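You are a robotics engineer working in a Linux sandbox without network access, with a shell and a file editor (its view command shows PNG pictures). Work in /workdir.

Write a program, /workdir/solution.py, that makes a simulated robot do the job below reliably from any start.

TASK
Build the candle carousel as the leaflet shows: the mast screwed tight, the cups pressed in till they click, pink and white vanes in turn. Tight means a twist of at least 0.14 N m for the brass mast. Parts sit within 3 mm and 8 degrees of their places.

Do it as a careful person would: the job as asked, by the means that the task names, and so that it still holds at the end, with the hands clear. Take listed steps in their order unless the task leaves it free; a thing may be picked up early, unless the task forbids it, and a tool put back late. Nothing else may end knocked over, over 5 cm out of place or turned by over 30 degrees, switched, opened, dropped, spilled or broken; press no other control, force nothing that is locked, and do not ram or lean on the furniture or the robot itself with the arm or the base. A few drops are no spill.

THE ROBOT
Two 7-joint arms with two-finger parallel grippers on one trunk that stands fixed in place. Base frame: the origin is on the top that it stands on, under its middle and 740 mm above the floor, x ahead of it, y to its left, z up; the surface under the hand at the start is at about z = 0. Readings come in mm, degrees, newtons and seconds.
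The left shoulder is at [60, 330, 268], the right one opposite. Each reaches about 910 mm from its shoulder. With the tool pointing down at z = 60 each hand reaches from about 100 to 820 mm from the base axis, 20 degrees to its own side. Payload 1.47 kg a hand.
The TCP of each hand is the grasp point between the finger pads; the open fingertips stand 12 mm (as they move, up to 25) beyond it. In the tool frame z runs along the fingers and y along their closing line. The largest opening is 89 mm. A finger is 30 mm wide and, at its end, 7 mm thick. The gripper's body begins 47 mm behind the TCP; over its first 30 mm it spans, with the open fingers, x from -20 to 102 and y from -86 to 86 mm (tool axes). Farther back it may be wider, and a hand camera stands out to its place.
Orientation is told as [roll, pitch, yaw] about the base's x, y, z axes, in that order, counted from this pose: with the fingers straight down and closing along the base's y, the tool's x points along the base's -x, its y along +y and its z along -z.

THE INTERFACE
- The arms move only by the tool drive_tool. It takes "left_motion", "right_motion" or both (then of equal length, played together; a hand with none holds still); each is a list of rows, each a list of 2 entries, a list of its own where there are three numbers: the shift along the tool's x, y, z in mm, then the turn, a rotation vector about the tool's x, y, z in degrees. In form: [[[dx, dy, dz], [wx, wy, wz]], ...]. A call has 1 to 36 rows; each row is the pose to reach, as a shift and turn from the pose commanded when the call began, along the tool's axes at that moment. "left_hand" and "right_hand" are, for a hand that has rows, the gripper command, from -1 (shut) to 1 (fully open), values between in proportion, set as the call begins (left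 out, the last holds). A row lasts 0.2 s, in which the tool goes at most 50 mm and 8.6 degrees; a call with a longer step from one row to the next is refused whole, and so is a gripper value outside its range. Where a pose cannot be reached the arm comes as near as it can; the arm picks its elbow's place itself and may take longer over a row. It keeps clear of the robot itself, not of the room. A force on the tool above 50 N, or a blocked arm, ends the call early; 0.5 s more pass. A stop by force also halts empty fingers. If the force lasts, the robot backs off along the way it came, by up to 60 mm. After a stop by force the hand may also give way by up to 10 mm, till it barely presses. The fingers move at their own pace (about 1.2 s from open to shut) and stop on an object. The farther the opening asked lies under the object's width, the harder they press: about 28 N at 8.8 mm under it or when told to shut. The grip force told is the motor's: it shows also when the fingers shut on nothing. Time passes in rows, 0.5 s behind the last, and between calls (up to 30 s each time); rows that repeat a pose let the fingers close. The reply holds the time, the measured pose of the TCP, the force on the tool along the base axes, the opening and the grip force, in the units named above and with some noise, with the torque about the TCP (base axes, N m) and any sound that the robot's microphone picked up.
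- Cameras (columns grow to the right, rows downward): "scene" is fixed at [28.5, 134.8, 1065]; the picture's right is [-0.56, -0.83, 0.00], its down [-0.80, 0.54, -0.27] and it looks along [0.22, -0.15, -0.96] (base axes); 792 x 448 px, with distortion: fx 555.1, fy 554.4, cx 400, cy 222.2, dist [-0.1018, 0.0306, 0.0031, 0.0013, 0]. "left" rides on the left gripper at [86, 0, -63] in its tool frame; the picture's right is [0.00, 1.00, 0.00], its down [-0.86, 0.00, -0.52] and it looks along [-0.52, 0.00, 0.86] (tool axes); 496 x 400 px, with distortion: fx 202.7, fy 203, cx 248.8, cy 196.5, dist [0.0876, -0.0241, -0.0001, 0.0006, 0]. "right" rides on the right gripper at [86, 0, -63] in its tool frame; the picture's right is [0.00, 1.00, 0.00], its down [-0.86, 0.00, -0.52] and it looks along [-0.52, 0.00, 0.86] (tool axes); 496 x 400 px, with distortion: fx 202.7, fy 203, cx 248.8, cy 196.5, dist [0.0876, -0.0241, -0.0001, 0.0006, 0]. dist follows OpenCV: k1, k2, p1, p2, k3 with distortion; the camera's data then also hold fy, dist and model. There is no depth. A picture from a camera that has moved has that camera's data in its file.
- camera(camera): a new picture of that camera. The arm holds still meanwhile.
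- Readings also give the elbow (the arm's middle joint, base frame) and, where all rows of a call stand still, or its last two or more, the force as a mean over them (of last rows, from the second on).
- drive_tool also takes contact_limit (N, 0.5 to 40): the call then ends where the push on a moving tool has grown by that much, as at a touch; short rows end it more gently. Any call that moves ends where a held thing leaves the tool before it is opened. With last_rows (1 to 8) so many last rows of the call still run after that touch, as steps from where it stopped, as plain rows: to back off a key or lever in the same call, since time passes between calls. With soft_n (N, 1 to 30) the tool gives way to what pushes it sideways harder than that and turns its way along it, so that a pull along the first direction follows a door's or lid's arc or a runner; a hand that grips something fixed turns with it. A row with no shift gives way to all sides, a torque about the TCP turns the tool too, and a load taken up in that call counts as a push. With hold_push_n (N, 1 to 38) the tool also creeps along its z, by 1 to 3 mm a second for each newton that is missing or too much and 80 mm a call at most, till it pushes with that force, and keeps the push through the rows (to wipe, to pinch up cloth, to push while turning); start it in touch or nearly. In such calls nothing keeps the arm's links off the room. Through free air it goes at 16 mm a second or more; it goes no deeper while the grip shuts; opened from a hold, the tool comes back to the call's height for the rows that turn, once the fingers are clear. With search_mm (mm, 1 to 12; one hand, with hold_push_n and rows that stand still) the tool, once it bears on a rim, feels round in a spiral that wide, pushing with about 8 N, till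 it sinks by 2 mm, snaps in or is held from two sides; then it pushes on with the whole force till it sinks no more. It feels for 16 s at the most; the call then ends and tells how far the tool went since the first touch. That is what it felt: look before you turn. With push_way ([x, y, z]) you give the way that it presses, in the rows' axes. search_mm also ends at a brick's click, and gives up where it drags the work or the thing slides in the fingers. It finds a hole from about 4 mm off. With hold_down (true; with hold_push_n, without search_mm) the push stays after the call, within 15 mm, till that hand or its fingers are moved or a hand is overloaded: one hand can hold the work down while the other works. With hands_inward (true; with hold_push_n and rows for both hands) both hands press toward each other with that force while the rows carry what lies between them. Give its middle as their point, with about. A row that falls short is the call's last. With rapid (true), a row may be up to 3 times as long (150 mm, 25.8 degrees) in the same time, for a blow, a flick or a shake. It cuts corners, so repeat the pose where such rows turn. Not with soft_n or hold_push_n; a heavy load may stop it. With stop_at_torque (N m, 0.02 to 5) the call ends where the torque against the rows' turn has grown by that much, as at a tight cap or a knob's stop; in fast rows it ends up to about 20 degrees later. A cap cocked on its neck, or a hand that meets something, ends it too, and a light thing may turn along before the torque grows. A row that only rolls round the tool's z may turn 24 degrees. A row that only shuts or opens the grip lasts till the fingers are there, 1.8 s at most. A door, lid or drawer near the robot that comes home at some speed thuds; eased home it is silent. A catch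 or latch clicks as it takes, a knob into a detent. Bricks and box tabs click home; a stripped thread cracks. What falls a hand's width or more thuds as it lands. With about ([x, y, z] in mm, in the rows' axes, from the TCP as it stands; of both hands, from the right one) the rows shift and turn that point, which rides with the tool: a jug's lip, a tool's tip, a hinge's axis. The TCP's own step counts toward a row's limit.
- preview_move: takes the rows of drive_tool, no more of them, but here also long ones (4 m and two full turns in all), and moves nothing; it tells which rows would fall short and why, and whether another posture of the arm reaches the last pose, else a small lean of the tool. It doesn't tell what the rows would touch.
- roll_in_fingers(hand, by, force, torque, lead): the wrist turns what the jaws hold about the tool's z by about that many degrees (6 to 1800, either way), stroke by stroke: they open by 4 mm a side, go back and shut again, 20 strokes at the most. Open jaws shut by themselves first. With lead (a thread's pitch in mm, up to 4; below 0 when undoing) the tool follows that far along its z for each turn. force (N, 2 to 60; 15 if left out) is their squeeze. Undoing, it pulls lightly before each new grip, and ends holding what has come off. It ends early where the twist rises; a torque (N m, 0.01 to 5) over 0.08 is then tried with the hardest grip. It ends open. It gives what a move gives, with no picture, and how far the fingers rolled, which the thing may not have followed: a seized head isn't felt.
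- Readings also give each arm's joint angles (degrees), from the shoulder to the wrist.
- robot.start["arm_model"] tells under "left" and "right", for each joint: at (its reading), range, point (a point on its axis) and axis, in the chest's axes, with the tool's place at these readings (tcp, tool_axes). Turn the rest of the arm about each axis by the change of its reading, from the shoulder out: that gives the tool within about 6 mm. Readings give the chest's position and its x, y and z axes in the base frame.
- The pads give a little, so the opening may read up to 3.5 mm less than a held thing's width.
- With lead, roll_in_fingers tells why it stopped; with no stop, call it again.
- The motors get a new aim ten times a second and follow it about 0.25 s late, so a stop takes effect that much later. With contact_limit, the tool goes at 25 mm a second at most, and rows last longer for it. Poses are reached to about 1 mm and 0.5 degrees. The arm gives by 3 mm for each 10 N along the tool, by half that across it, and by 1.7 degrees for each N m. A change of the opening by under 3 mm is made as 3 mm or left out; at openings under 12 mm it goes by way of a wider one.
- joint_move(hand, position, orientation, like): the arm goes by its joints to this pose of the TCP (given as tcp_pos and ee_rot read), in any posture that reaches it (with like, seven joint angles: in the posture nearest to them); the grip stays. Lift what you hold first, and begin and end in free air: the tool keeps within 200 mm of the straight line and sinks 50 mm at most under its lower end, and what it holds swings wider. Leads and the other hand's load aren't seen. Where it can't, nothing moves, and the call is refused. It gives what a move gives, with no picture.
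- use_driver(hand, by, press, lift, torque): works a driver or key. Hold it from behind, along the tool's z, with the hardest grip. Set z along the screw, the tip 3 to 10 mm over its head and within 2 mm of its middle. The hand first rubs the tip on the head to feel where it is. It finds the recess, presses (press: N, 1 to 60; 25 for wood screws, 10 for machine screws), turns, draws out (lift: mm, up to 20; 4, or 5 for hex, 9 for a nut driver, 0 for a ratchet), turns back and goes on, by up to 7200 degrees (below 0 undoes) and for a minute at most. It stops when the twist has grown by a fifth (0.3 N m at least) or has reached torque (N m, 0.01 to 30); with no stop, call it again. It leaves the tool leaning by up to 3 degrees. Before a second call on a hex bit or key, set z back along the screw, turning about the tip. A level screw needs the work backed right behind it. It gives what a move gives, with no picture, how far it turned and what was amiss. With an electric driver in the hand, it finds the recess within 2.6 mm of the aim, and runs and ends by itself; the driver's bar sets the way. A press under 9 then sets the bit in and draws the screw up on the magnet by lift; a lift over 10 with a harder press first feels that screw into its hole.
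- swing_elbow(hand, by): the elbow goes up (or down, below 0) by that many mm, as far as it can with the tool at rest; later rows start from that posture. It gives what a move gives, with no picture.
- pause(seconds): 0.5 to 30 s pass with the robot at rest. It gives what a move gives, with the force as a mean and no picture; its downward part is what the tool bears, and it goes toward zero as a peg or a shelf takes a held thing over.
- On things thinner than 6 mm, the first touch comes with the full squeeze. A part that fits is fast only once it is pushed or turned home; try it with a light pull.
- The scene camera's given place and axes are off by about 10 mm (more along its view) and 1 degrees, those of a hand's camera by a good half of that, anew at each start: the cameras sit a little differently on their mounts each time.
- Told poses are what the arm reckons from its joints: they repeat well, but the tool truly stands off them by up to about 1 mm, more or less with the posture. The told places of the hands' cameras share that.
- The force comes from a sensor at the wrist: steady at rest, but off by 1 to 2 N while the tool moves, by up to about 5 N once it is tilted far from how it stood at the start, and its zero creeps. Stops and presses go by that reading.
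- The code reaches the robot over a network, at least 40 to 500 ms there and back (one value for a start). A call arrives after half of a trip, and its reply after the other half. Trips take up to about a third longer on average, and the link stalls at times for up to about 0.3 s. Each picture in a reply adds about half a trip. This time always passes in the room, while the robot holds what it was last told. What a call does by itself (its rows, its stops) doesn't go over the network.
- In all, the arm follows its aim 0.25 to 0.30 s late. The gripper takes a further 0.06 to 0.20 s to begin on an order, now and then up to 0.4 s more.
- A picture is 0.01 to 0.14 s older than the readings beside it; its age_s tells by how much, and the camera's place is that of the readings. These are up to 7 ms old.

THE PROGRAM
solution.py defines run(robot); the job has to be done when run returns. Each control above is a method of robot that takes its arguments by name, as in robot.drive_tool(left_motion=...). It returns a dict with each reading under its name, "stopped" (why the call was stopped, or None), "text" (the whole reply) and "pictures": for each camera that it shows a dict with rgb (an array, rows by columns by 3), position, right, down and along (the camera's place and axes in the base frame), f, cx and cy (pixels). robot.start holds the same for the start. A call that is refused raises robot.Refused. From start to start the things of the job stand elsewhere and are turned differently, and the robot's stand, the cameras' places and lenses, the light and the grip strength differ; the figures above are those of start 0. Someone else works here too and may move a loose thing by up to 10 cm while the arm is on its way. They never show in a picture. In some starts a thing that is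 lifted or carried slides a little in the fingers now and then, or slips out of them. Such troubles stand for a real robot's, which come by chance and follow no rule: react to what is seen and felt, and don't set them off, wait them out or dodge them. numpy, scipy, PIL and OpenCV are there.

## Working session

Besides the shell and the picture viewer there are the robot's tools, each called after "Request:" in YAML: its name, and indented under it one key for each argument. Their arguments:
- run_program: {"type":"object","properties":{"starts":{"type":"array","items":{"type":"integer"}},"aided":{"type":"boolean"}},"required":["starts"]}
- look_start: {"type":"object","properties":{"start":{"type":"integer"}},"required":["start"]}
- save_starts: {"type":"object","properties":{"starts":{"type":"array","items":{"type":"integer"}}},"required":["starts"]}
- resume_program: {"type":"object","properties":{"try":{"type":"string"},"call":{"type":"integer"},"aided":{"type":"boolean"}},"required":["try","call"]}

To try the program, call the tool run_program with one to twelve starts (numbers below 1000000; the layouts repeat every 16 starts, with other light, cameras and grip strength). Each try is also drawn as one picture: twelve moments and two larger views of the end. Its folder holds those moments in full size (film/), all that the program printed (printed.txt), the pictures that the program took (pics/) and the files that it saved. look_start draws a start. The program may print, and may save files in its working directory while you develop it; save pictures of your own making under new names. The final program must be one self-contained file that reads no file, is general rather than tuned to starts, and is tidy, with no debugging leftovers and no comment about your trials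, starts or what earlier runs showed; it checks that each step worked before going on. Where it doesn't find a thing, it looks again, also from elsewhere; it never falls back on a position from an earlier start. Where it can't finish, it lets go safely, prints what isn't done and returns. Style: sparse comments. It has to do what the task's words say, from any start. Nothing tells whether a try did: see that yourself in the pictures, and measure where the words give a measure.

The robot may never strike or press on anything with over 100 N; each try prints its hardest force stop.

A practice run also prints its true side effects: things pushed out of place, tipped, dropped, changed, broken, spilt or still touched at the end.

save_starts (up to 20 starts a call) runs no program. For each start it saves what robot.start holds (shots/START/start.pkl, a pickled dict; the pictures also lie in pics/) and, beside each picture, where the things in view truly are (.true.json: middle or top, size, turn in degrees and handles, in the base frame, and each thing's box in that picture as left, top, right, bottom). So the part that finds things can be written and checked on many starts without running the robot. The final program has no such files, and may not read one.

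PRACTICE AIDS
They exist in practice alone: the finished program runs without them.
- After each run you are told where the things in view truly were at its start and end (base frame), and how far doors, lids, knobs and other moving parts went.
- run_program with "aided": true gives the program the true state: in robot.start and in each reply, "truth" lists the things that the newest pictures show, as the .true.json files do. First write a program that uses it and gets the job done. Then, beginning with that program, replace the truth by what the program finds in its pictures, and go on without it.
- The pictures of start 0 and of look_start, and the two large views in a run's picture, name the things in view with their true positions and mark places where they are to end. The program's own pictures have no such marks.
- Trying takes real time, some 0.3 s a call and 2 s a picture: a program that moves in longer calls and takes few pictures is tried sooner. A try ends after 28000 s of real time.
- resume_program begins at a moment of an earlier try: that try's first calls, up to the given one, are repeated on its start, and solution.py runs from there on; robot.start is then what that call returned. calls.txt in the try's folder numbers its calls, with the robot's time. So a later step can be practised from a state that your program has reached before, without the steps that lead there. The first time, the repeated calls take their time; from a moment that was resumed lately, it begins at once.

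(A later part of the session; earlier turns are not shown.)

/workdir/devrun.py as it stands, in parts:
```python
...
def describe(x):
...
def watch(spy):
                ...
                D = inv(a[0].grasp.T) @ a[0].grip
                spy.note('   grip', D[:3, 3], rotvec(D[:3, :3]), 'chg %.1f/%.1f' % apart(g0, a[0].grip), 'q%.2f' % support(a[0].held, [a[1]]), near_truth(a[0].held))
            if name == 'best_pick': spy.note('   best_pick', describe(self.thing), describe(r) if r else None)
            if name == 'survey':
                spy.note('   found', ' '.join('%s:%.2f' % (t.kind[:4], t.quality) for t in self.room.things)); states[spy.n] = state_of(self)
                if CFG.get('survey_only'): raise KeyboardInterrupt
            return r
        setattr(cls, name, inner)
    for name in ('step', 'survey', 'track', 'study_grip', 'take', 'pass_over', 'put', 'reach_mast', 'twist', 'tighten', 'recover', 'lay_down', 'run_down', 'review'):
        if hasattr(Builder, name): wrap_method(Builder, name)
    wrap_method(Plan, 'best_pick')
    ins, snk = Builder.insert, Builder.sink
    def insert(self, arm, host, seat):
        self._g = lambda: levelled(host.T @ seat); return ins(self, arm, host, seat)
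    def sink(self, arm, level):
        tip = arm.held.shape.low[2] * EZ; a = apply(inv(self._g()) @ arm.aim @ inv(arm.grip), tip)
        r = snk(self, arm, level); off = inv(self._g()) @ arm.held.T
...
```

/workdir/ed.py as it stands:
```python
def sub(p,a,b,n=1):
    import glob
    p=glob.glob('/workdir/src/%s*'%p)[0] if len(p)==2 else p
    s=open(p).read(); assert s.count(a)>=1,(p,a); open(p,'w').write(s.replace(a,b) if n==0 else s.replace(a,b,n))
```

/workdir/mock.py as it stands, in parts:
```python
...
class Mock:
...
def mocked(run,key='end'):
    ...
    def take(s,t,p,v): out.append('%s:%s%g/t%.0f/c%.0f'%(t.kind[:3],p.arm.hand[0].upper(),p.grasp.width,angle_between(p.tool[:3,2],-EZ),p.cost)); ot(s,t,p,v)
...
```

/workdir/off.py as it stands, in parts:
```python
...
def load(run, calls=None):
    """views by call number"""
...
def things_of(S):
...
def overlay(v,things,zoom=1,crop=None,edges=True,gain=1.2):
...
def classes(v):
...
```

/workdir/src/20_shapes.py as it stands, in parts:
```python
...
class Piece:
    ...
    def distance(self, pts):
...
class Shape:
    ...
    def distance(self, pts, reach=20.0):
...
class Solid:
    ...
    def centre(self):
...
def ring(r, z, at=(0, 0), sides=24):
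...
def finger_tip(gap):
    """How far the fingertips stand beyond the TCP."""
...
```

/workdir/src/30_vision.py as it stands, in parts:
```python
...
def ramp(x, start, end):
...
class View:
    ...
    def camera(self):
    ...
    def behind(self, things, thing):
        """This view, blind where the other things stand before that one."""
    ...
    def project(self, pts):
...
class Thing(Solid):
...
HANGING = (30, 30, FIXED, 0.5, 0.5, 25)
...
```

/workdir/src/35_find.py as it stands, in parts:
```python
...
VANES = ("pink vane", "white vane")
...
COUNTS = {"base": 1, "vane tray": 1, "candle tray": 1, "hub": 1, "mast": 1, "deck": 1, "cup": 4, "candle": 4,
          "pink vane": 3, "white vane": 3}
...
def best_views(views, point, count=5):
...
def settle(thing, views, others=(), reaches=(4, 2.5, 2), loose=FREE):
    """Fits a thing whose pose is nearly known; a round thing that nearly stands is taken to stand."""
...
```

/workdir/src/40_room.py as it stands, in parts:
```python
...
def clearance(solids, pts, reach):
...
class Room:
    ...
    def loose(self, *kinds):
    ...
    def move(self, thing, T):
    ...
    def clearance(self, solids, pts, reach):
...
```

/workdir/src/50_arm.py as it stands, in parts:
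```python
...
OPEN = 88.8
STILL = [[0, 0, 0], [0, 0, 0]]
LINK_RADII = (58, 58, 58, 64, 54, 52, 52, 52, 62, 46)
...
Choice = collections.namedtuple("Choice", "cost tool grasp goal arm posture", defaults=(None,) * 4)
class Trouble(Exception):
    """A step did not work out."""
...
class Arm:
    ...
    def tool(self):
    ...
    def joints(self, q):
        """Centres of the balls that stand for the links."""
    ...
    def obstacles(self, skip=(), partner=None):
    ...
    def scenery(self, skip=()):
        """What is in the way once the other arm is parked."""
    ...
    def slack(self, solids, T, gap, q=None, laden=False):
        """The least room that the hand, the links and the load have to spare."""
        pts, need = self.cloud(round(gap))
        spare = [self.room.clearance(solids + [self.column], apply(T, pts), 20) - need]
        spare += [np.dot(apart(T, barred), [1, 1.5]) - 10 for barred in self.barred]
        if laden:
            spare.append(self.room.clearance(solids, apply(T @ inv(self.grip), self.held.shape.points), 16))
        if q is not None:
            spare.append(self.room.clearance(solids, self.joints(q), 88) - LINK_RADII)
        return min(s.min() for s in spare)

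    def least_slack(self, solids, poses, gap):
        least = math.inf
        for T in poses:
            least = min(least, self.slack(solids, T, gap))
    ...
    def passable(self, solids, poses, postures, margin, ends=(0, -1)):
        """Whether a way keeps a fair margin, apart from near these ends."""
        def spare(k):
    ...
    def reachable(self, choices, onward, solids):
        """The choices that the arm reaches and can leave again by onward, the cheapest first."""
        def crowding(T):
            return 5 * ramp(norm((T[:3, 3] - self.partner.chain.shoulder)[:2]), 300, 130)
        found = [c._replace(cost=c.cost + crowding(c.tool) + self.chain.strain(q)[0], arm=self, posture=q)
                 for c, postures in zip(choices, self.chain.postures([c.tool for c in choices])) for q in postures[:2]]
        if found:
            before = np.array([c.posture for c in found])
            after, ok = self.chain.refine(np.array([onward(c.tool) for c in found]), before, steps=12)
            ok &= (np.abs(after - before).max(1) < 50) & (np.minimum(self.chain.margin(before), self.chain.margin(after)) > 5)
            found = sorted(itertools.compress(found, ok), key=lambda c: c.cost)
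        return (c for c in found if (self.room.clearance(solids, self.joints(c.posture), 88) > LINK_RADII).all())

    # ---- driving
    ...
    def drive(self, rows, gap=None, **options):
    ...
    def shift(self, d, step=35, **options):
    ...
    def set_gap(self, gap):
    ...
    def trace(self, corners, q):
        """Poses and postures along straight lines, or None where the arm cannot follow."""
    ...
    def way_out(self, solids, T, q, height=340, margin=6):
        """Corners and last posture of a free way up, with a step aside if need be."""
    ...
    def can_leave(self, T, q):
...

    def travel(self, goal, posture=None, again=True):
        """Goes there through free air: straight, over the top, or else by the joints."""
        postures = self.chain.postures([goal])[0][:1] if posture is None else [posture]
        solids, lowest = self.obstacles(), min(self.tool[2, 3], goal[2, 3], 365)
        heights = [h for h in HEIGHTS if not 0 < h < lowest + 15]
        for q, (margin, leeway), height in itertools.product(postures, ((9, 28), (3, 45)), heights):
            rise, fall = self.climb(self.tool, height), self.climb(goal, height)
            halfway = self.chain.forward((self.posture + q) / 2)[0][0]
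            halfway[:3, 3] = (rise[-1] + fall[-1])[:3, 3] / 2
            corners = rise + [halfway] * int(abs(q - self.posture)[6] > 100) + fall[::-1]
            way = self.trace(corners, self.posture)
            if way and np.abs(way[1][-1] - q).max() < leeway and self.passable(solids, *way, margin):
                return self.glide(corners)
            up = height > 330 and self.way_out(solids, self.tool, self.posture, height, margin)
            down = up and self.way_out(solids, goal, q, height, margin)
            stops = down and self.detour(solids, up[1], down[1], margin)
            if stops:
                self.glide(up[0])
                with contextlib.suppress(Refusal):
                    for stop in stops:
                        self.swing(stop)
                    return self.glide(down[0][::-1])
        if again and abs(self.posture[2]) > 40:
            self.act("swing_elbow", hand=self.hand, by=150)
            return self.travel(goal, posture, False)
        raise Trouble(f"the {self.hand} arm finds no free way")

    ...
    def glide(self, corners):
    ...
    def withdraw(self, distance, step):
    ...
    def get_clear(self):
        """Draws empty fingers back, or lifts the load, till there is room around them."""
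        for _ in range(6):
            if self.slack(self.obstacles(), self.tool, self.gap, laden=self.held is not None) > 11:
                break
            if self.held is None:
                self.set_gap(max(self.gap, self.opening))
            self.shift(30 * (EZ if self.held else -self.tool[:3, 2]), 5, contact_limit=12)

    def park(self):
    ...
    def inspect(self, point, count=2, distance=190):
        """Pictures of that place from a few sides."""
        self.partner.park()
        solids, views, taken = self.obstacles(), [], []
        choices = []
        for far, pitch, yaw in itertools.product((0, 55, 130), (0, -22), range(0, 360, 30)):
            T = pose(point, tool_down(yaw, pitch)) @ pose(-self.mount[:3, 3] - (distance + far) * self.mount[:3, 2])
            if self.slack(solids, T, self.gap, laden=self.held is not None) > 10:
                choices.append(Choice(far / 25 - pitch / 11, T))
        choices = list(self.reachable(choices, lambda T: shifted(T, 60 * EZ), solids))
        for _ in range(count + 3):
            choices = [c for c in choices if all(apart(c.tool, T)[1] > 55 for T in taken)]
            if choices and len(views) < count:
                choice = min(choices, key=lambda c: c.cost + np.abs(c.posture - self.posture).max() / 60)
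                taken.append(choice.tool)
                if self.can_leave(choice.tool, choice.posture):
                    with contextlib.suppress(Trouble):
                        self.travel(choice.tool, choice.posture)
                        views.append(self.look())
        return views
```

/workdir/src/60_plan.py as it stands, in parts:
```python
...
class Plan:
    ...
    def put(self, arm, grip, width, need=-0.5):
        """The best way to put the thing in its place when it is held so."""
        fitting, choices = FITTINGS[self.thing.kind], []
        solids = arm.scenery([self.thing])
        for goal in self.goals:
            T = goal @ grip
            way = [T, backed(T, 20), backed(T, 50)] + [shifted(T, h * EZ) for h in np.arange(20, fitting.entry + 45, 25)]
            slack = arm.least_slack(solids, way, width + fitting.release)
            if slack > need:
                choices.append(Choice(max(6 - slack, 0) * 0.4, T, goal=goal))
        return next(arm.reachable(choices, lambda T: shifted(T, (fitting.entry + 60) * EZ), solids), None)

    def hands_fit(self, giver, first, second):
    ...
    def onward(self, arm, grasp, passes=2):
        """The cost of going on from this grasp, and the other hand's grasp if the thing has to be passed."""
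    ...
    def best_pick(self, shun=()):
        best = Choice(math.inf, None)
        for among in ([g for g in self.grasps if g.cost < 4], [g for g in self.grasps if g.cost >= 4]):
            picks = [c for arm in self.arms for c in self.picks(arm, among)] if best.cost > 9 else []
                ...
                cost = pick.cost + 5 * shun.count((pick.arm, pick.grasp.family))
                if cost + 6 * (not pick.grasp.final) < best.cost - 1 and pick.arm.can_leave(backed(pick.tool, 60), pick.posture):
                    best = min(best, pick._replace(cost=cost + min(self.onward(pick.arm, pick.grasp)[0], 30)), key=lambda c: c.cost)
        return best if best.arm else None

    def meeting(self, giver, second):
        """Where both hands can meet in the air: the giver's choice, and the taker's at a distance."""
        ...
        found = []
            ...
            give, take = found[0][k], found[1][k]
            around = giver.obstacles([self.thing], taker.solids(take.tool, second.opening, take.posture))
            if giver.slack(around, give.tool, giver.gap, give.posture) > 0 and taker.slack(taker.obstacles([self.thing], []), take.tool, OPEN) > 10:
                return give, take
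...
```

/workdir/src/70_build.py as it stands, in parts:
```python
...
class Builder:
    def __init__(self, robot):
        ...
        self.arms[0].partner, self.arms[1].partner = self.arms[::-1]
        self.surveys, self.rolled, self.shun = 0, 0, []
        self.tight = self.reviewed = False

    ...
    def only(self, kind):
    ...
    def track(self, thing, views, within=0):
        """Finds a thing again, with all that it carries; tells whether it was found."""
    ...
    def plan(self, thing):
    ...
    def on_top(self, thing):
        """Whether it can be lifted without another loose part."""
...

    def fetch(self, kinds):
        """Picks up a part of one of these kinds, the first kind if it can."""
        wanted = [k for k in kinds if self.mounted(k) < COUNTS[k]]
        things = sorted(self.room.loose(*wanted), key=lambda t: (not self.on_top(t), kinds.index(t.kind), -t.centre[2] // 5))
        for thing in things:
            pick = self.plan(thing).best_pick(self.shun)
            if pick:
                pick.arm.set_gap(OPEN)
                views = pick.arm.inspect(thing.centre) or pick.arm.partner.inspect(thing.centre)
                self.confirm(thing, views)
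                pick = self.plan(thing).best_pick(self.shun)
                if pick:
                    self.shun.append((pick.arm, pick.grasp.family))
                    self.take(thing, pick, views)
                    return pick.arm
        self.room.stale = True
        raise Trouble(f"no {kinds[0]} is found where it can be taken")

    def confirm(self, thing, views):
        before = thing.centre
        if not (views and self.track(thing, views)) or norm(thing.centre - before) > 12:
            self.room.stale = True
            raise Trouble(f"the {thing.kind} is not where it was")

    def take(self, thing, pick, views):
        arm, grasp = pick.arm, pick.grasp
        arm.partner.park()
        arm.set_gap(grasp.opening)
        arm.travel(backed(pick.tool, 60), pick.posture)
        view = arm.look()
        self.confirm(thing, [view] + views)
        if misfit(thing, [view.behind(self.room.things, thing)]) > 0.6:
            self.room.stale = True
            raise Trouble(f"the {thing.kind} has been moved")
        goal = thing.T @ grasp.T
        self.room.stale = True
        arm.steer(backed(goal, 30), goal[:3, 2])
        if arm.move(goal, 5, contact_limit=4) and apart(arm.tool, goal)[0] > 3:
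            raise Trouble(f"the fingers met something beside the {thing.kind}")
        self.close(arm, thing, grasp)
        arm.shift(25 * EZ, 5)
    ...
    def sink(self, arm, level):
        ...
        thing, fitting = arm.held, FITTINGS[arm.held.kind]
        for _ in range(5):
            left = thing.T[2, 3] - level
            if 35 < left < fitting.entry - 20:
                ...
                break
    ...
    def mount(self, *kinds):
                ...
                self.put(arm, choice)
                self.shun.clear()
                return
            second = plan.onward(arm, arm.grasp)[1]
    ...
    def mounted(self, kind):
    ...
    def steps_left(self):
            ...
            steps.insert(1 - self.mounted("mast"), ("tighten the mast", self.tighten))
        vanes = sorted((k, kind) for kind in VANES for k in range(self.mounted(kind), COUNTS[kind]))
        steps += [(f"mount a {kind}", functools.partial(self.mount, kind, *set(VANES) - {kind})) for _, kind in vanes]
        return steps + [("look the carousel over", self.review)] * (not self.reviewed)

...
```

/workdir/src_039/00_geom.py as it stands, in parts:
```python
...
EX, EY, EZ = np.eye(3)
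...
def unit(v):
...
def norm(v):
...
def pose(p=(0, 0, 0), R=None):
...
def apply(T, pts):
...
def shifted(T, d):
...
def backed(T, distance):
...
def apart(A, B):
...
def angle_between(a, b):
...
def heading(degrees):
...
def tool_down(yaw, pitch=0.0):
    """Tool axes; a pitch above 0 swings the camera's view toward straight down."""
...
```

```bash
cd /workdir && cat > p5.py <<'EOF'
from ed import sub
sub('70', '''        for _ in range(5):
            left = thing.T''', '''        for _ in range(8):
            left = thing.T''')
sub('50', '''        return (c for c in found if (self.room.clearance(solids, self.joints(c.posture), 88) > LINK_RADII).all())
''', '''        return (c for c in found if self.link_slack(solids, c.posture) > 4)
''')
sub('50', '''        if q is not None:
            spare.append(self.room.clearance(solids, self.joints(q), 88) - LINK_RADII)
        return min(s.min() for s in spare)
''', '''        if q is not None:
            spare.append(self.link_slack(solids, q))
        return min(s.min() for s in spare)

    def link_slack(self, solids, q):
        return (self.room.clearance(solids, self.joints(q), 88) - LINK_RADII).min()
''')
sub('50', '''    def travel(self, goal, posture=None, again=True):
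        """Goes there through free air: straight, over the top, or else by the joints."""
        postures = self.chain.postures([goal])[0][:1] if posture is None else [posture]
        solids, lowest''', '''    def leads_on(self, solids, T, q, choice):
        """Whether the links get from there to the chosen pose."""
        way = choice and self.trace([T, choice.tool], q)
        return not choice or way and min(self.link_slack(solids, q) for q in way[1]) > 2

    def travel(self, goal, choice=None, again=True):
        """Goes there through free air (straight, over the top, or else by the joints), ready to go on to the choice."""
        postures = [choice.posture] if choice else self.chain.postures([goal])[0][:1]
        solids, lowest''')
sub('50', '''            if way and np.abs(way[1][-1] - q).max() < leeway and self.passable(solids, *way, margin):
                return self.glide(corners)
            up = height > 330 and self.way_out(solids, self.tool, self.posture, height, margin)
''', '''            near = way and np.abs(way[1][-1] - q).max() < leeway
            if near and self.leads_on(solids, goal, way[1][-1], choice) and self.passable(solids, *way, margin):
                return self.glide(corners)
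            ups = (self.way_out(solids, self.tool, self.posture, h, margin) for h in (height, 260, 190))
            up = height > 330 and next(filter(None, ups), None)
''')
sub('50', 'return self.travel(goal, posture, False)', 'return self.travel(goal, choice, False)')
sub('50', 'self.travel(choice.tool, choice.posture)', 'self.travel(choice.tool, choice)')
sub('70', 'pick.posture)', 'pick)', 0)
sub('70', 'give.posture)', 'give)', 0)
sub('70', 'take.posture)', 'take)', 0)
sub('70', 'choice.posture)', 'choice)', 0)
sub('50', '''        for _ in range(6):
            if self.slack(self.obstacles(), self.tool, self.gap, laden=self.held is not None) > 11:
                break
            if self.held is None:
                self.set_gap(max(self.gap, self.opening))
            self.shift(30 * (EZ if self.held else -self.tool[:3, 2]), 5, contact_limit=12)
''', '''        def spare(d):
            return self.slack(solids, shifted(self.tool, d), self.gap, laden=self.held is not None)
        solids = self.obstacles()
        for _ in range(6):
            now = spare(0 * EZ)
            if now > 11:
                break
            if self.held is None:
                self.set_gap(max(self.gap, self.opening))
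            ways = [EZ if self.held else -self.tool[:3, 2], EZ] + [unit(heading(a) + 0.2 * EZ) for a in range(0, 360, 45)]
            way = next((w for w in ways if min(spare(s * w) for s in (10, 20, 30)) > min(now - 3, 0)), ways[0])
            self.shift(30 * way, 5, contact_limit=8)
''')
sub('60', '''                if cost + 6 * (not pick.grasp.final) < best.cost - 1 and pick.arm.can_leave(backed(pick.tool, 60), pick.posture):
''', '''                exits = (pick.arm.can_leave(T, pick.posture) for T in (backed(pick.tool, 60), shifted(pick.tool, 70 * EZ)))
                if cost + 6 * (not pick.grasp.final) < best.cost - 1 and all(exits):
''')
EOF
python p5.py; grep -n "travel(" src/*.py; for a in "039_start2 end 480,-100,10" "039_start3 end 300,0,10" "039_start6 end 300,0,10"; do python t45.py $a; done
```

```text
src/50_arm.py:271:    def travel(self, goal, choice=None, again=True):
src/50_arm.py:297:            return self.travel(goal, choice, False)
src/50_arm.py:344:            self.travel(self.berth)
src/50_arm.py:374:                        self.travel(choice.tool, choice)
src/70_build.py:45:                    arm.travel(T)
src/70_build.py:212:        arm.travel(backed(pick.tool, 60), pick)
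src/70_build.py:243:        giver.travel(give.tool, give)
src/70_build.py:246:        taker.travel(backed(thing.T @ second.T, 110), take)
src/70_build.py:273:        arm.travel(shifted(choice.tool, (fitting.entry + 45) * EZ), choice)
src/70_build.py:398:        arm.travel(shifted(choice.tool, 50 * EZ), choice)
src/70_build.py:432:        arm.travel(backed(choice.tool, 75), choice)
pink vane@[520. 334.   9.] t75 y100 q0.81
left [(-65.6, 'clutter/table', 12, 3), (-66.2, 'clutter/table', 12, 3), (-67.6, 'clutter/table', 12, 3), (-68.2, 'clutter/table', 12, 3), (-69.6, 'clutter/table', 12, 3), (-70.2, 'clutter/table', 12, 3), (-70.4, 'clutter/table', 12, 3)] picks 0 []
right [(-65.6, 'clutter/table', 12, 3), (-66.2, 'clutter/table', 12, 3), (-67.6, 'clutter/table', 12, 3), (-68.2, 'clutter/table', 12, 3), (-69.6, 'clutter/table', 12, 3), (-70.2, 'clutter/table', 12, 3), (-70.4, 'clutter/table', 12, 3)] picks 0 []
white vane@[ 332. -346.    9.] t68 y-127 q0.62
left [(-1.9, 'vane tray', 2, 56), (-3.4, 'vane tray', 2, 56), (-4.1, 'lift', 2, 56), (-4.5, 'vane tray', 2, 52), (-4.5, 'vane tray', 2, 52), (-5.5, 'vane tray', 2, 56), (-6.3, 'vane tray', 12, 6)] picks 0 []
right [(4.5, 'white vane', 2, 52), (4.5, 'white vane', 2, 52), (0.9, 'clutter/table', 2, 52), (0.9, 'clutter/table', 2, 52), (0.1, 'vane tray', 2, 52), (0.0, 'vane tray', 2, 52), (-1.9, 'vane tray', 2, 56)] picks 0 []
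pink vane@[240.  -6.  10.] t75 y81 q0.65
left [(-4.6, 'pink vane', 12, 4), (-4.7, 'pink vane', 12, 4), (-4.7, 'pink vane', 12, 4), (-4.8, 'pink vane', 12, 4), (-4.9, 'pink vane', 12, 4), (-5.1, 'lift', 12, 4), (-5.3, 'pink vane', 12, 15)] picks 0 []
right [(-3.5, 'lift', 2, 57), (-4.6, 'pink vane', 12, 4), (-4.7, 'pink vane', 12, 4), (-4.7, 'pink vane', 12, 4), (-4.8, 'pink vane', 12, 4), (-4.9, 'pink vane', 12, 4), (-5.1, 'lift', 12, 4)] picks 0 []
```

```bash
cd /workdir && python t54.py 039_start2:end,039_start3:end,039_start6:end,032_start11:first,032_start15:first,032_start13:first
```

```text
039_start2:end mat x to 748.0 y -680.0 880.0
039_start3:end mat x to 744.0 y -680.0 480.0
039_start6:end mat x to 744.0 y -680.0 480.0
032_start11:first mat x to 744.0 y -680.0 380.0
032_start15:first mat x to 748.0 y -680.0 480.0
032_start13:first mat x to 696.0 y -680.0 580.0
```

View /workdir/v/a.png

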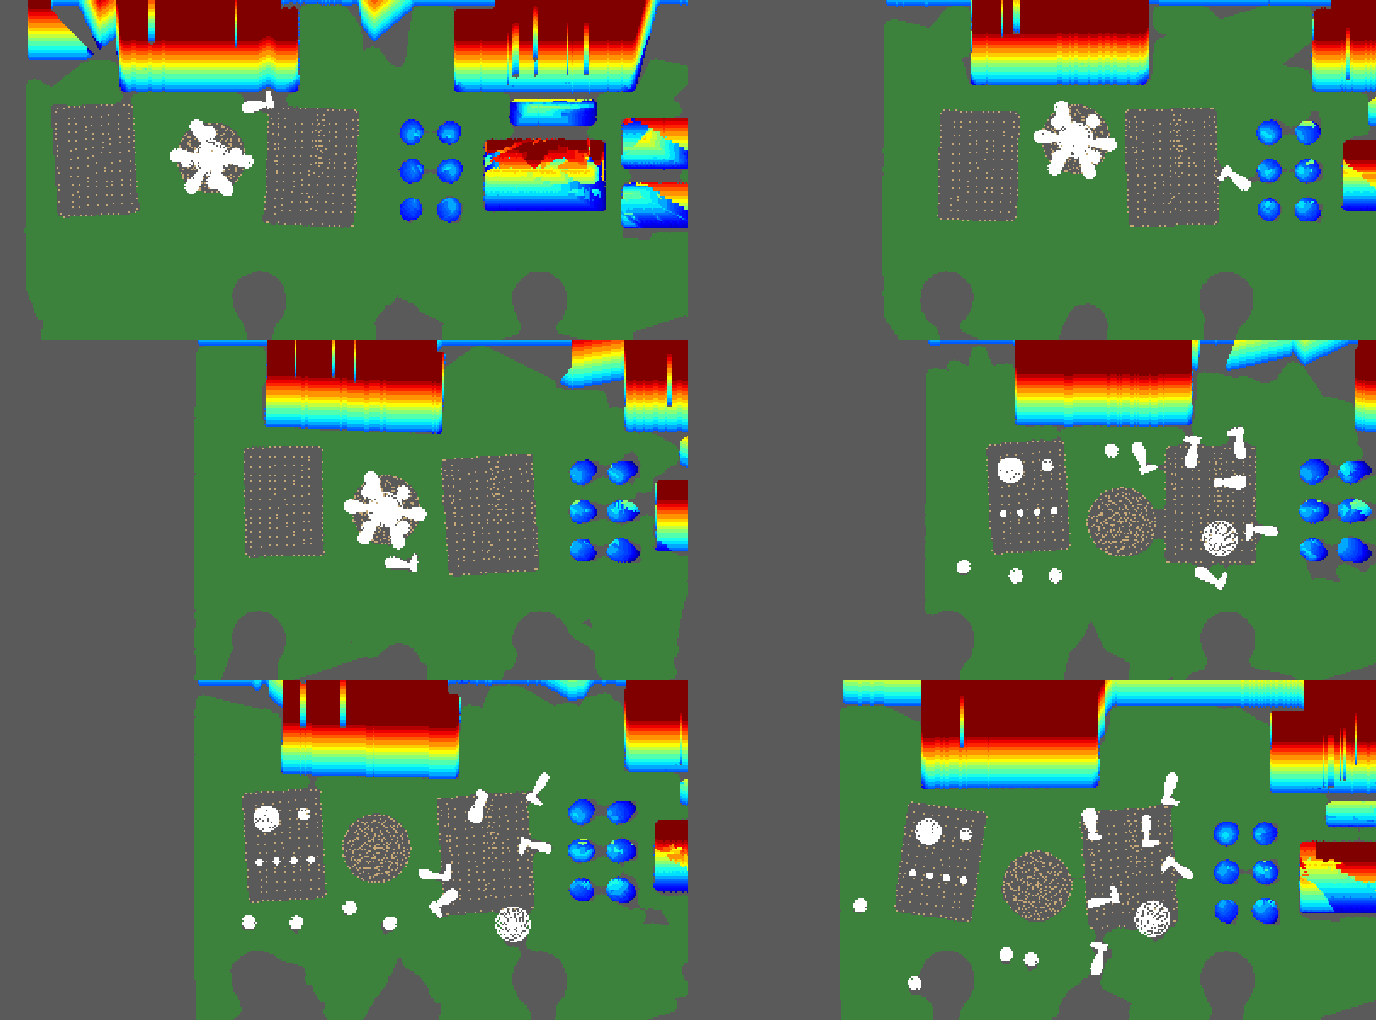

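```bash
cd /workdir && cat > t60.py <<'EOF'
exec(open('off.py').read())
run=sys.argv[1]; c=np.array(eval(sys.argv[2]),float); lo,hi=int(sys.argv[3]),int(sys.argv[4])
SS,V=load(run,range(lo,hi)); vs=best_views(list(V.values()),c,6); ims=[]
for v in vs:
    ims.append(overlay(v,[],4,(c,55))); print(v.call,v.camera[:3,3].round())
while len(ims)%3: ims.append(ims[0]*0)
cv2.imwrite('v/a.png',np.vstack([np.hstack(ims[i:i+3]) for i in range(0,len(ims),3)]))
EOF
python t60.py 039_start2 520,334,9 0 70
```

```text
10 [480. 420. 360.]
14 [480. 210. 359.]
22 [250. 421. 359.]
20 [250. 210. 359.]
8 [481. 630. 359.]
51 [542. 715. 254.]
```

View /workdir/v/a.png

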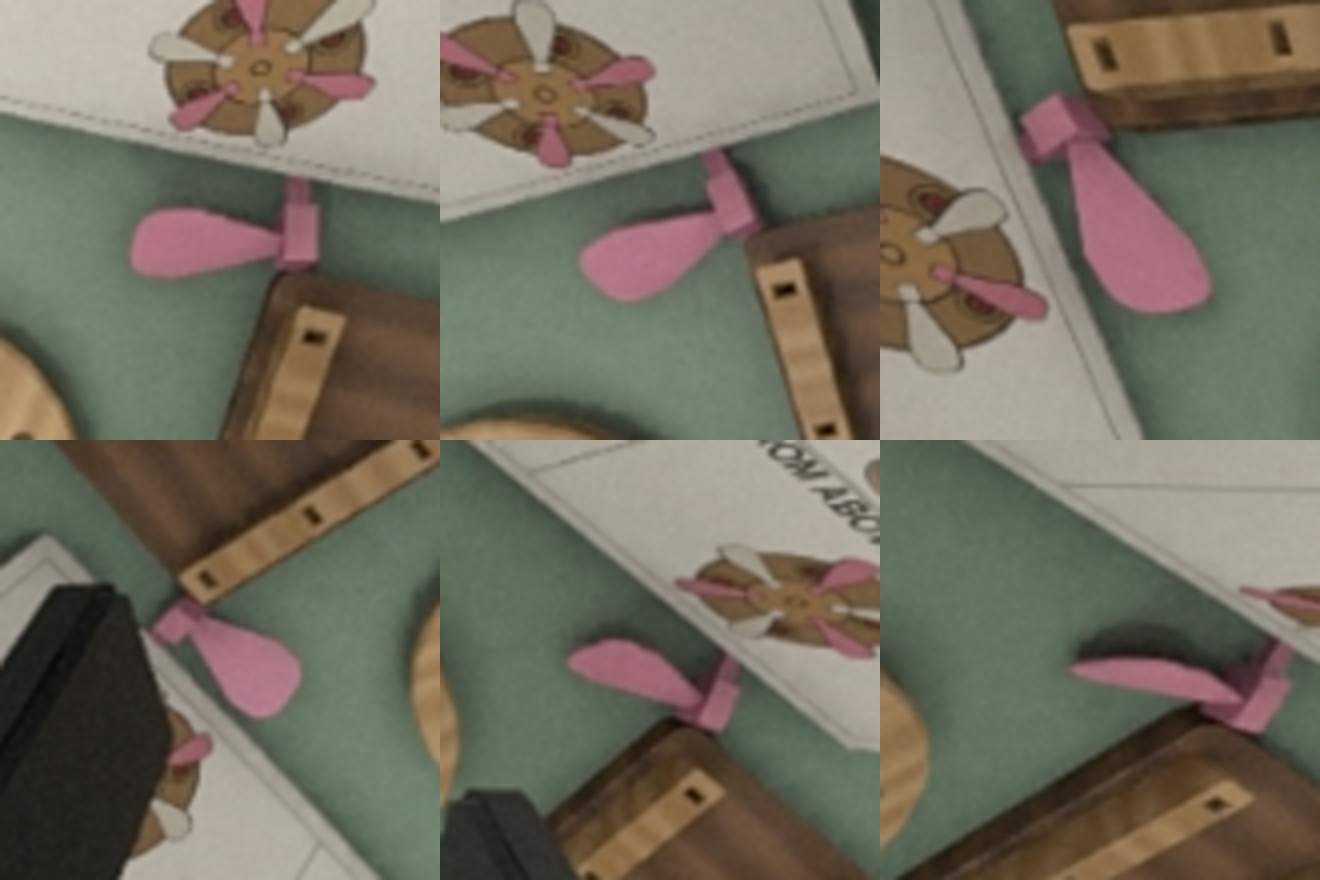

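```bash
cd /workdir && cat > p6.py <<'EOF'
from ed import sub
sub('60', '''            if slack > need:
                choices.append(Choice(max(6 - slack, 0) * 0.4, T, goal=goal))
''', '''            if slack > need:
                shade = sum(4 * ramp(norm((apply(goal, 45 * EX) - t.centre)[:2]), 130, 50) for t in waiting)
                choices.append(Choice(max(6 - slack, 0) * 0.4 + shade, T, goal=goal))
''')
sub('60', '''        solids = arm.scenery([self.thing])
        for goal in self.goals:''', '''        solids = arm.scenery([self.thing])
        waiting = [t for t in arm.room.loose(*VANES) if t is not self.thing and self.thing.kind in VANES]
        for goal in self.goals:''')
sub('60', '''    def meeting(self, giver, second):''', '''    def slides(self, spot):
        """Shifts that take the thing along the table, the one that leaves most room around that spot first."""
        room, others = self.arms[0].room, self.arms[0].obstacles([self.thing], [arm.column for arm in self.arms])
        pts = apply(self.thing.T, self.thing.shape.points) + 2 * EZ
        above = spot + np.outer([-6, 10, 40, 90, 150, 210], EZ)

        def cramp(d):
            return (ramp(room.clearance(others, above + d, 88), [6, 20, 45, 80, 88, 88], 0).sum()
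                    + 2 * ramp(clearance([t for t in others if t.distance(above[:1] - 8 * EZ)[0] > 0], above[:1] + d, 30)[0], 30, 0))
        least = min(room.clearance(others, pts, 5).min(), 1) - 1.5
        shifts = [size * heading(a) for size in (30, 55) for a in range(0, 360, 20)]
        return sorted((d for d in shifts if all(room.clearance(others, pts + s * d, 5).min() > least for s in np.arange(1, 9) / 8)), key=cramp)

    def best_drag(self):
        """A pose of the shut fingertips on top of the thing, with the shift that slides it into the open as its goal."""
        thing = self.thing
        body = apply(thing.T, thing.shape.pieces[0].vertices if thing.kind in VANES else thing.shape.points)
        spot = np.append(body.mean(0)[:2], body[:, 2].max())
        edges = [(0, x) for x in (0, -10, 10)] + [(s * pitch, s * 15) for pitch in (18, 32, 46) for s in (1, -1)]
        poses = [pose(spot, tool_down(yaw, pitch)) @ pose([-x, 0, -finger_tip(0)]) for pitch, x in edges for yaw in range(0, 360, 20)]
        poses = [T for T in poses if self.arms[0].slack([thing], shifted(T, 3 * EZ), 0) > 0]
        for shift in self.slides(spot)[:12]:
            choices = []
            for arm in self.arms:
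                others, found = arm.scenery([thing]), []
                for T in poses:
                    way = [shifted(T, s * shift) for s in (0, 0.3, 0.6, 1)] + [backed(U, d) for U in (T, shifted(T, shift)) for d in (25, 60)]
                    slack = arm.least_slack(others, way, 0)
                    if slack > -0.5:
                        found.append(Choice((angle_between(T[:3, 2], -EZ) / 25) ** 2 + max(5 - slack, 0) * 0.6, T, goal=shift))
                choices += itertools.islice(arm.reachable(found, lambda T: shifted(backed(T, 60), shift), others), 6)
            for choice in sorted(choices, key=lambda c: c.cost):
                if choice.arm.can_leave(backed(choice.tool, 60), choice.posture):
                    return choice
        return None

    def meeting(self, giver, second):''')
sub('70', '''    def fetch(self, kinds):
        """Picks up a part of one of these kinds, the first kind if it can."""
        wanted = [k for k in kinds if self.mounted(k) < COUNTS[k]]
        things = sorted(self.room.loose(*wanted), key=lambda t: (not self.on_top(t), kinds.index(t.kind), -t.centre[2] // 5))
        for thing in things:
            pick = self.plan(thing).best_pick(self.shun)
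            if pick:
                pick.arm.set_gap(OPEN)
                views = pick.arm.inspect(thing.centre) or pick.arm.partner.inspect(thing.centre)
                self.confirm(thing, views)
                pick = self.plan(thing).best_pick(self.shun)
                if pick:
                    self.shun.append((pick.arm, pick.grasp.family))
                    self.take(thing, pick, views)
                    return pick.arm
        self.room.stale = True
        raise Trouble(f"no {kinds[0]} is found where it can be taken")

    def confirm(self, thing, views):
''', '''    def fetch(self, kinds):
        """Picks up a part of one of these kinds: the colours in turn, and first what the rotor would come to cover."""
        middle = self.only("base").centre
        things = self.room.loose(*[k for k in kinds if self.mounted(k) < COUNTS[k]])
        things.sort(key=lambda t: (not self.on_top(t), t.kind == self.latest, norm((t.centre - middle)[:2])))
        for thing, drags in [(t, 0) for t in things] + [(t, 2) for t in things]:
            pick, views = self.prepare(thing, drags)
            if pick:
                self.shun.append((pick.arm, pick.grasp.family))
                self.take(thing, pick, views)
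                return pick.arm
        self.room.stale = True
        raise Trouble(f"no {kinds[0]} is found where it can be taken")

    def prepare(self, thing, drags):
        """Chooses a grasp from close views; a thing that offers none is slid into the open so many times at most."""
        for _ in range(drags + 1):
            choice = self.plan(thing).best_pick(self.shun) or drags and self.plan(thing).best_drag()
            if not choice:
                break
            views = self.close_views(choice.arm, thing)
            self.confirm(thing, views)
            pick = self.plan(thing).best_pick(self.shun)
            if pick:
                return pick, views
            choice = drags and self.plan(thing).best_drag()
            if choice:
                self.drag(thing, choice)
        return None, []

    def close_views(self, arm, thing):
        arm.set_gap(OPEN)
        return arm.inspect(thing.centre) or arm.partner.inspect(thing.centre)

    def drag(self, thing, choice):
        arm = choice.arm
        arm.partner.park()
        arm.set_gap(0)
        arm.travel(backed(shifted(choice.tool, 6 * EZ), 50), choice)
        self.room.stale = True
        if arm.move(shifted(choice.tool, 6 * EZ), 5, contact_limit=4) or not arm.shift(-12 * EZ, 1.5, contact_limit=2):
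            raise Trouble(f"the fingertips missed the {thing.kind}")
        way = arm.tool[:3, :3].T @ choice.goal
        arm.drive([STILL] * 4 + [[(way * k / 20).tolist(), [0, 0, 0]] for k in range(1, 21)],
                  hold_push_n=3, push_way=(-arm.tool[2, :3]).tolist(), contact_limit=10)
        arm.shift(6 * EZ, 3)
        arm.withdraw(50, 10)
        thing.T = shifted(thing.T, choice.goal)
        views = self.close_views(arm, thing)
        if not (views and self.track(thing, views, 90)):
            raise Trouble(f"the {thing.kind} is not found after sliding it")
        self.room.stale = False

    def confirm(self, thing, views):
''')
sub('70', '''self.surveys, self.rolled, self.shun = 0, 0, []''', '''self.surveys, self.rolled, self.shun, self.latest = 0, 0, [], None''')
sub('70', '''                self.shun.clear()
''', '''                self.shun, self.latest = [], plan.thing.kind
''')
sub('70', '''        vanes = sorted((k, kind) for kind in VANES for k in range(self.mounted(kind), COUNTS[kind]))
        steps += [(f"mount a {kind}", functools.partial(self.mount, kind, *set(VANES) - {kind})) for _, kind in vanes]
''', '''        steps += [(f"mount a {kind}", functools.partial(self.mount, *VANES)) for kind in VANES for _ in range(COUNTS[kind] - self.mounted(kind))]
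''')
EOF
python p6.py; sed -i "s/'lay_down', 'run_down'/'lay_down', 'drag', 'run_down'/" devrun.py
cat > t61.py <<'EOF'
exec(open('mock.py').read().split("if __name__")[0])
for item in sys.argv[1].split(','):
    r,key=item.split(':'); m,b=mocked(glob.glob('runs/'+r+'*')[0],int(key) if key.isdigit() else key)
    for t in b.room.loose(*VANES):
        t0=time.time(); c=b.plan(t).best_drag(); print(item,describe(t),c and describe(c),c and c.goal,'%.0fs'%(time.time()-t0))
        if c:
            T=t.T; t.T=shifted(T,c.goal); p=b.plan(t).best_pick(); print('   then',p and describe(p)); t.T=T
EOF
python t61.py 039_start2:end,039_start3:end,039_start6:end
```

```text
Traceback (most recent call last):
  File "/workdir/t61.py", line 5, in <module>
    t0=time.time(); c=b.plan(t).best_drag(); print(item,describe(t),c and describe(c),c and c.goal,'%.0fs'%(time.time()-t0))
                      ~~~~~~~~~~~~~~~~~~~^^
  File "/workdir/src/60_plan.py", line 193, in best_drag
    for shift in self.slides(spot)[:12]:
                 ~~~~~~~~~~~^^^^^^
  File "/workdir/src/60_plan.py", line 183, in slides
    return sorted((d for d in shifts if all(room.clearance(others, pts + s * d, 5).min() > least for s in np.arange(1, 9) / 8)), key=cramp)
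  File "/workdir/src/60_plan.py", line 179, in cramp
    return (ramp(room.clearance(others, above + d, 88), [6, 20, 45, 80, 88, 88], 0).sum()
            ~~~~^^^^^^^^^^^^^^^^^^^^^^^^^^^^^^^^^^^^^^^^^^^^^^^^^^^^^^^^^^^^^^^^^^^
  File "/workdir/src/30_vision.py", line 6, in ramp
    return np.clip((x - start) / (end - start), 0, 1)
                                  ~~~~^~~~~~~
TypeError: unsupported operand type(s) for -: 'int' and 'list'
```

```bash
cd /workdir && cat > p7.py <<'EOF'
from ed import sub
sub('60', '''        above = spot + np.outer([-6, 10, 40, 90, 150, 210], EZ)

        def cramp(d):
            return (ramp(room.clearance(others, above + d, 88), [6, 20, 45, 80, 88, 88], 0).sum()
                    + 2 * ramp(clearance([t for t in others if t.distance(above[:1] - 8 * EZ)[0] > 0], above[:1] + d, 30)[0], 30, 0))
        least = min(room.clearance(others, pts, 5).min(), 1) - 1.5
        shifts = [size * heading(a) for size in (30, 55) for a in range(0, 360, 20)]
        return sorted((d for d in shifts if all(room.clearance(others, pts + s * d, 5).min() > least for s in np.arange(1, 9) / 8)), key=cramp)
''', '''        funnel = spot + np.concatenate([ring(r, z) for r, z in ((14, -5), (28, -5), (40, 15), (60, 70), (100, 110), (35, 190), (75, 190))])
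        least = min(room.clearance(others, pts, 5).min(), 1) - 1.5
        shifts = [size * heading(a) for size in (30, 55) for a in range(0, 360, 20)]
        shifts = [d for d in shifts if all(room.clearance(others, pts + s * d, 5).min() > least for s in np.arange(1, 9) / 8)]
        return sorted(shifts, key=lambda d: ramp(room.clearance(others, funnel + d, 5), 4, 0).sum())
''')
EOF
python p7.py;  python t61.py 039_start2:end,039_start3:end,039_start6:end
```

```text
039_start2:end pink vane@[519.6 334.2   9.1] t75 y100 q0.81 choice(3.4 left  tilt0 q[ -15   16   18  132   -9   33 -150]) [-9.6 54.2  0. ] 2s
   then None
039_start3:end white vane@[ 332.4 -346.3    9.4] t68 y-127 q0.62 choice(0.2 left  tilt0 q[ 65  64   0  48   0  68 -35]) [-23.  -19.3   0. ] 2s
   then choice(20.1 left grasp(w12 z[ 0.   1.  -0.3] y[-1. -0.  0.]) tilt6 q[  62   59   11   62   -9   54 -145])
039_start6:end pink vane@[240.4  -6.2   9.7] t75 y81 q0.65 choice(0.5 left  tilt18 q[ 64  22   0 120   1  56   3]) [-28.2  10.3   0. ] 2s
   then choice(13.6 left grasp(w12 z[ 0.   1.  -0.3] y[-1. -0.  0.]) tilt4 q[ 67   9   0 144  -9  28  66])
```

```bash
cd /workdir && ./tr.sh 039_start2 s 940 1030 190; cat > t62.py <<'EOF'
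exec(open('mock.py').read().split("if __name__")[0])
m,b=mocked('runs/039_start2',979); giver=[a for a in b.arms if a.held][0]; self=b.plan(giver.held); second=self.onward(giver,giver.grasp)[1]
print(describe(giver.grasp),describe(second))
import inspect
src=open('src/60_plan.py').read().split("    def meeting(self, giver, second):")[1].split('        for k in sorted(')[0]
import textwrap; exec(textwrap.dedent(src))
print(len(poses),sorted(found[0]),sorted(found[1]),angle_between(*ways))
for k in found[0].keys()&found[1].keys():
    give, take = found[0][k], found[1][k]
    around = giver.obstacles([self.thing], taker.solids(take.tool, second.opening, take.posture))
    print(k,giver.slack(around, give.tool, giver.gap, give.posture),giver.slack(around, give.tool, giver.gap), taker.slack(taker.obstacles([self.thing], []), take.tool, OPEN))
EOF
python t62.py
```

```text
942: sink white vane aim [-1.7 -0.5] at [-2.1 -0.6 0.6] IN cam [-1. 0.]
954: track base@[387.6 441.8 17.5] t0 y6 q0.82 True TRUE [-0.6 0.2 -0.5] t0 y-40
954: track hub@[388.3 442.4 191.7] t1 y140 q0.71 True TRUE [-0.3 0.6 0.3] t2 y-160
954: in_place white vane [0.7 0.2 0.9] [4.3 4.3 0.1] True
954: ==== step at call 954 mount a pink vane cpu 165
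963: track pink vane@[557.7 117.2 9.2] t72 y-124 q0.83 True TRUE [0.3 0.8 -1.2] t73 y-123
963: >> take pink vane@[557.7 117.2 9.2] t72 y-124 q0.83 choice(13.7 right grasp(w12 z[0. 1. -0.3] y[-1. -0. 0.]) tilt1 q[44 62 0 54 0 65 -102]) 
971: track pink vane@[557.5 117.4 8.6] t72 y-123 q0.82 True TRUE [0.5 0.6 -0.6] t73 y-123
979: grip [-2.1 -0. 0.9] [-0. 5.4 0.] chg 2.8/5.5 q0.50 TRUE [0.5 0. -2.3] t74 y-123
979: >> pass_over right grasp(w12 z[-0. -0. -1.] y[0. 1. 0.])
979: !! TROUBLE in pass_over the hands find no place to meet
979: ==== step at call 979 mount a pink vane cpu 174
979: >> pass_over right grasp(w12 z[-0. -0. -1.] y[0. 1. 0.])
979: !! TROUBLE in pass_over the hands find no place to meet
979: ==== step at call 979 mount a pink vane cpu 174
979: >> pass_over right grasp(w12 z[-0. -0. -1.] y[0. 1. 0.])
979: !! TROUBLE in pass_over the hands find no place to meet
979: >> lay_down right
984: ==== step at call 984 mount a pink vane cpu 175
984: >> survey
1028: track base@[387.5 442. 17.5] t0 y6 q0.86 True TRUE [-0.5 0. -0.5] t0 y-40
1028: track hub@[387.9 442.3 191.7] t2 y140 q0.71 True TRUE [0.1 0.7 0.3] t2 y-160
1028: in_place pink vane [-0. 0. 0.] [-0. 0. -0.] True
1028: in_place pink vane [-0. 0. 0.] [-0. 0. -0.] True
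1028: in_place pink vane [0. 0. 0.] [0. 0. -0.] True
1028: in_place pink vane [0. 0. 0.] [0. 0. -0.] True
1028: in_place white vane [-1. -1.4 -3.] [-0.4 0.5 -1.4] False
1028: in_place white vane [-1. -1.4 -3.] [-0.4 0.5 -1.4] False
grasp(w12 z[ 0.   1.  -0.3] y[-1. -0.  0.]) grasp(w12 z[-0. -0. -1.] y[0. 1. 0.])
45 [0, 1, 2, 3, 5, 6, 7, 8, 9, 10, 11, 13, 15, 16, 17, 18, 19, 20, 21, 22, 23, 24, 25, 26, 28, 30, 31, 32, 33, 34, 35, 36, 37, 38, 39, 40, 41, 43] [0, 1, 3, 5, 6, 8, 10, 11, 12, 13, 14, 15, 16, 17, 18, 19, 20, 21, 23, 25, 26, 27, 28, 29, 30, 31, 32, 33, 35, 36, 38, 40, 41, 42, 43, 44] 66.63414984927829
0 -0.3041884813179472 -0.3041884813179472 15.0
1 -0.3041884813179401 -0.3041884813179401 15.0
3 -0.3041884813179614 -0.3041884813179614 15.0
5 -0.3041884813179969 -0.3041884813179969 15.0
6 -0.30418848131793297 -0.30418848131793297 15.0
8 -0.30418848131791876 -0.30418848131791876 15.0
10 -0.30418848131791876 -0.30418848131791876 15.0
11 -0.304188481318004 -0.304188481318004 15.0
13 -0.3041884813179756 -0.3041884813179756 15.0
15 -0.304188481318004 -0.304188481318004 15.0
16 -0.3041884813179436 -0.3041884813179436 15.0
17 -0.30418848131803244 -0.30418848131803244 15.0
18 -0.3041884813179472 -0.3041884813179472 15.0
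19 -0.304188481318004 -0.304188481318004 15.0
20 -0.30418848131803955 -0.30418848131803955 15.0
21 -0.30418848131801823 -0.30418848131801823 15.0
23 -0.30418848131791876 -0.30418848131791876 15.0
25 -0.3041884813179756 -0.3041884813179756 15.0
26 -0.304188481318004 -0.304188481318004 15.0
28 -0.3041884813179614 -0.3041884813179614 15.0
30 -0.3041884813179756 -0.3041884813179756 15.0
31 -0.3041884813179472 -0.3041884813179472 15.0
32 -0.3041884813179756 -0.3041884813179756 15.0
33 -0.3041884813179827 -0.3041884813179827 15.0
35 -0.304188481318004 -0.304188481318004 15.0
36 -0.3041884813179685 -0.3041884813179685 15.0
38 -0.3041884813179472 -0.3041884813179472 15.0
40 -0.3041884813179756 -0.3041884813179756 15.0
41 -0.3041884813179756 -0.3041884813179756 15.0
43 -0.3041884813179756 -0.3041884813179756 15.0
```

```bash
cd /workdir && ./tr.sh 039_start0 s 1496 1560 150 | grep -v in_place; cat > t63.py <<'EOF'
exec(open('off.py').read())
ims=[]
for item in sys.argv[1].split(','):
    run,k=item.split(':'); k=int(k)
    SS,V=load(run,[k]); v=V[k]
    key=max(x for x in SS if x!='end' and x<k); T=things_of(SS[key])
    for a in SS[key]['arms']:
        if a[4]: T[a[4]].T=v.tool@inv(a[6])
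    hub=[t for t in T if t.kind=='hub'][0]; w=v.behind([t for t in T if t is not hub],hub)
    im=overlay(v,[hub],3,(hub.centre,100)); o=np.clip(np.round(v.project(hub.centre)-100),0,v.size-200).astype(int)
    cl=cv2.resize(classes(w)[o[1]:o[1]+200,o[0]:o[0]+200],None,fx=3,fy=3,interpolation=0)
    s=Thing('hub',hub.T); settle(s,[v],[t for t in T if t is not hub],(9,5,3,2),HANGING); print(item,s.quality,apart(s.T,hub.T))
    ims.append(np.vstack([im,cl]))
cv2.imwrite('v/a.png',np.hstack(ims))
EOF
python t63.py 039_start0:1498,039_start0:1508,039_start5:1028
```

```text
1498: grip [-0.1 -0.1 0.8] [-0.1 -0. 0.] chg 0.7/0.0 q0.60 TRUE [-0.4 0.8 -1.3] t0 y151
1498: track hub@[323.4 76.7 191.7] t1 y91 q0.39 True TRUE [-0.4 0.3 0.3] t2 y-89
1500: grip [-0.1 -0.1 0.5] [-0.1 -0. 0.] chg 0.3/0.0 q0.52 TRUE [0.3 1. -1.7] t0 y151
1500: track hub@[323.5 76.5 191.7] t1 y82 q0.34 True TRUE [-0.5 0.5 0.3] t2 y-89
1506: sink white vane aim [-0. 0.] at [0.3 -0.4 14.2] miss cam [-1. -0.]
1508: grip [-0.1 -0.1 0.9] [-0.1 -0. 0.] chg 0.5/0.0 q0.30 TRUE [-0.2 0.1 -1.9] t0 y142
1508: track hub@[323.5 76.5 191.7] t1 y82 q0.34 False TRUE [-1.5 1.5 0.3] t2 y-90
1516: track base@[322.8 77.6 17.5] t0 y38 q0.77 True TRUE [0.2 -0.6 -0.5] t0 y-105
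1516: track hub@[323.8 77.7 191.7] t1 y90 q0.34 False TRUE [-1.8 0.3 0.3] t2 y-90
1516: !! TROUBLE in put the carousel is not where it was
1516: ==== step at call 1516 mount a white vane cpu 225
1516: >> put left choice(2.5 left tilt0 q[45 -26 0 140 0 66 15])
1519: grip [-0.1 -0.1 0.7] [-0.1 -0. 0.] chg 0.2/0.0 q0.66 TRUE [-0.1 0.8 -1.7] t0 y150
1519: track hub@[322.9 77.3 191.7] t1 y90 q0.36 True TRUE [-0.9 0.7 0.3] t2 y-90
1521: grip [-0.1 -0.1 0.8] [-0.1 -0. 0.] chg 0.0/0.0 q0.56 TRUE [0.2 0.6 -1.3] t0 y150
1521: track hub@[323.3 77.1 191.7] t1 y91 q0.33 True TRUE [-1.3 0.9 0.3] t2 y-90
1527: sink white vane aim [0. 0.] at [-0.2 0. 13.8] miss cam [-1. 0.]
1529: grip [-0.1 -0.1 0.4] [-0.1 -0. 0.] chg 0.4/0.0 q0.45 TRUE [0. 0.8 -1.1] t0 y150
1529: track hub@[323.6 76.9 191.7] t1 y90 q0.31 True TRUE [-0.6 0.1 0.3] t0 y-90
1535: sink white vane aim [0.8 0.] at [0.3 0.5 11.8] miss cam [-1. 0.]
1537: grip [-0.1 -0.1 0.8] [-0.1 -0. 0.] chg 0.4/0.0 q0.51 TRUE [-0.2 0.9 -1.3] t0 y150
1537: track hub@[323.2 77.1 191.7] t1 y90 q0.35 True TRUE [-0.2 -0.1 0.3] t1 y-90
1543: sink white vane aim [0.3 -1.] at [0.1 -0.8 12.6] miss cam [-1. -0.]
1545: grip [-0.1 -0.1 1.3] [-0.1 -0. 0.] chg 0.4/0.0 q0.50 TRUE [-0.7 0.6 -2.] t0 y150
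1545: track hub@[323. 77.7 191.7] t1 y89 q0.35 True TRUE [0. -0.7 0.3] t1 y-90
1551: sink white vane aim [-1.2 0.] at [-1. 0. 14.1] miss cam [-1. 0.]
1553: grip [-0.1 -0.1 1.2] [-0.1 -0. 0.] chg 0.1/0.0 q0.52 TRUE [-0.4 0. -1.4] t0 y149
1553: track hub@[323.1 77.5 191.7] t1 y89 q0.32 True TRUE [-0.1 -0.5 0.3] t1 y-90
1559: sink white vane aim [1.3 0.] at [0.8 -0.4 0.5] IN cam [-1. 0.]
039_start0:1498 0.3884999811602557 (0.7869618129339216, 0.13233109954017835)
039_start0:1508 0.33584447975751736 (1.5519900443202606, 0.4342817916213753)
039_start5:1028 0.42819860840899576 (0.7937047217334092, 0.19181851344454845)
```

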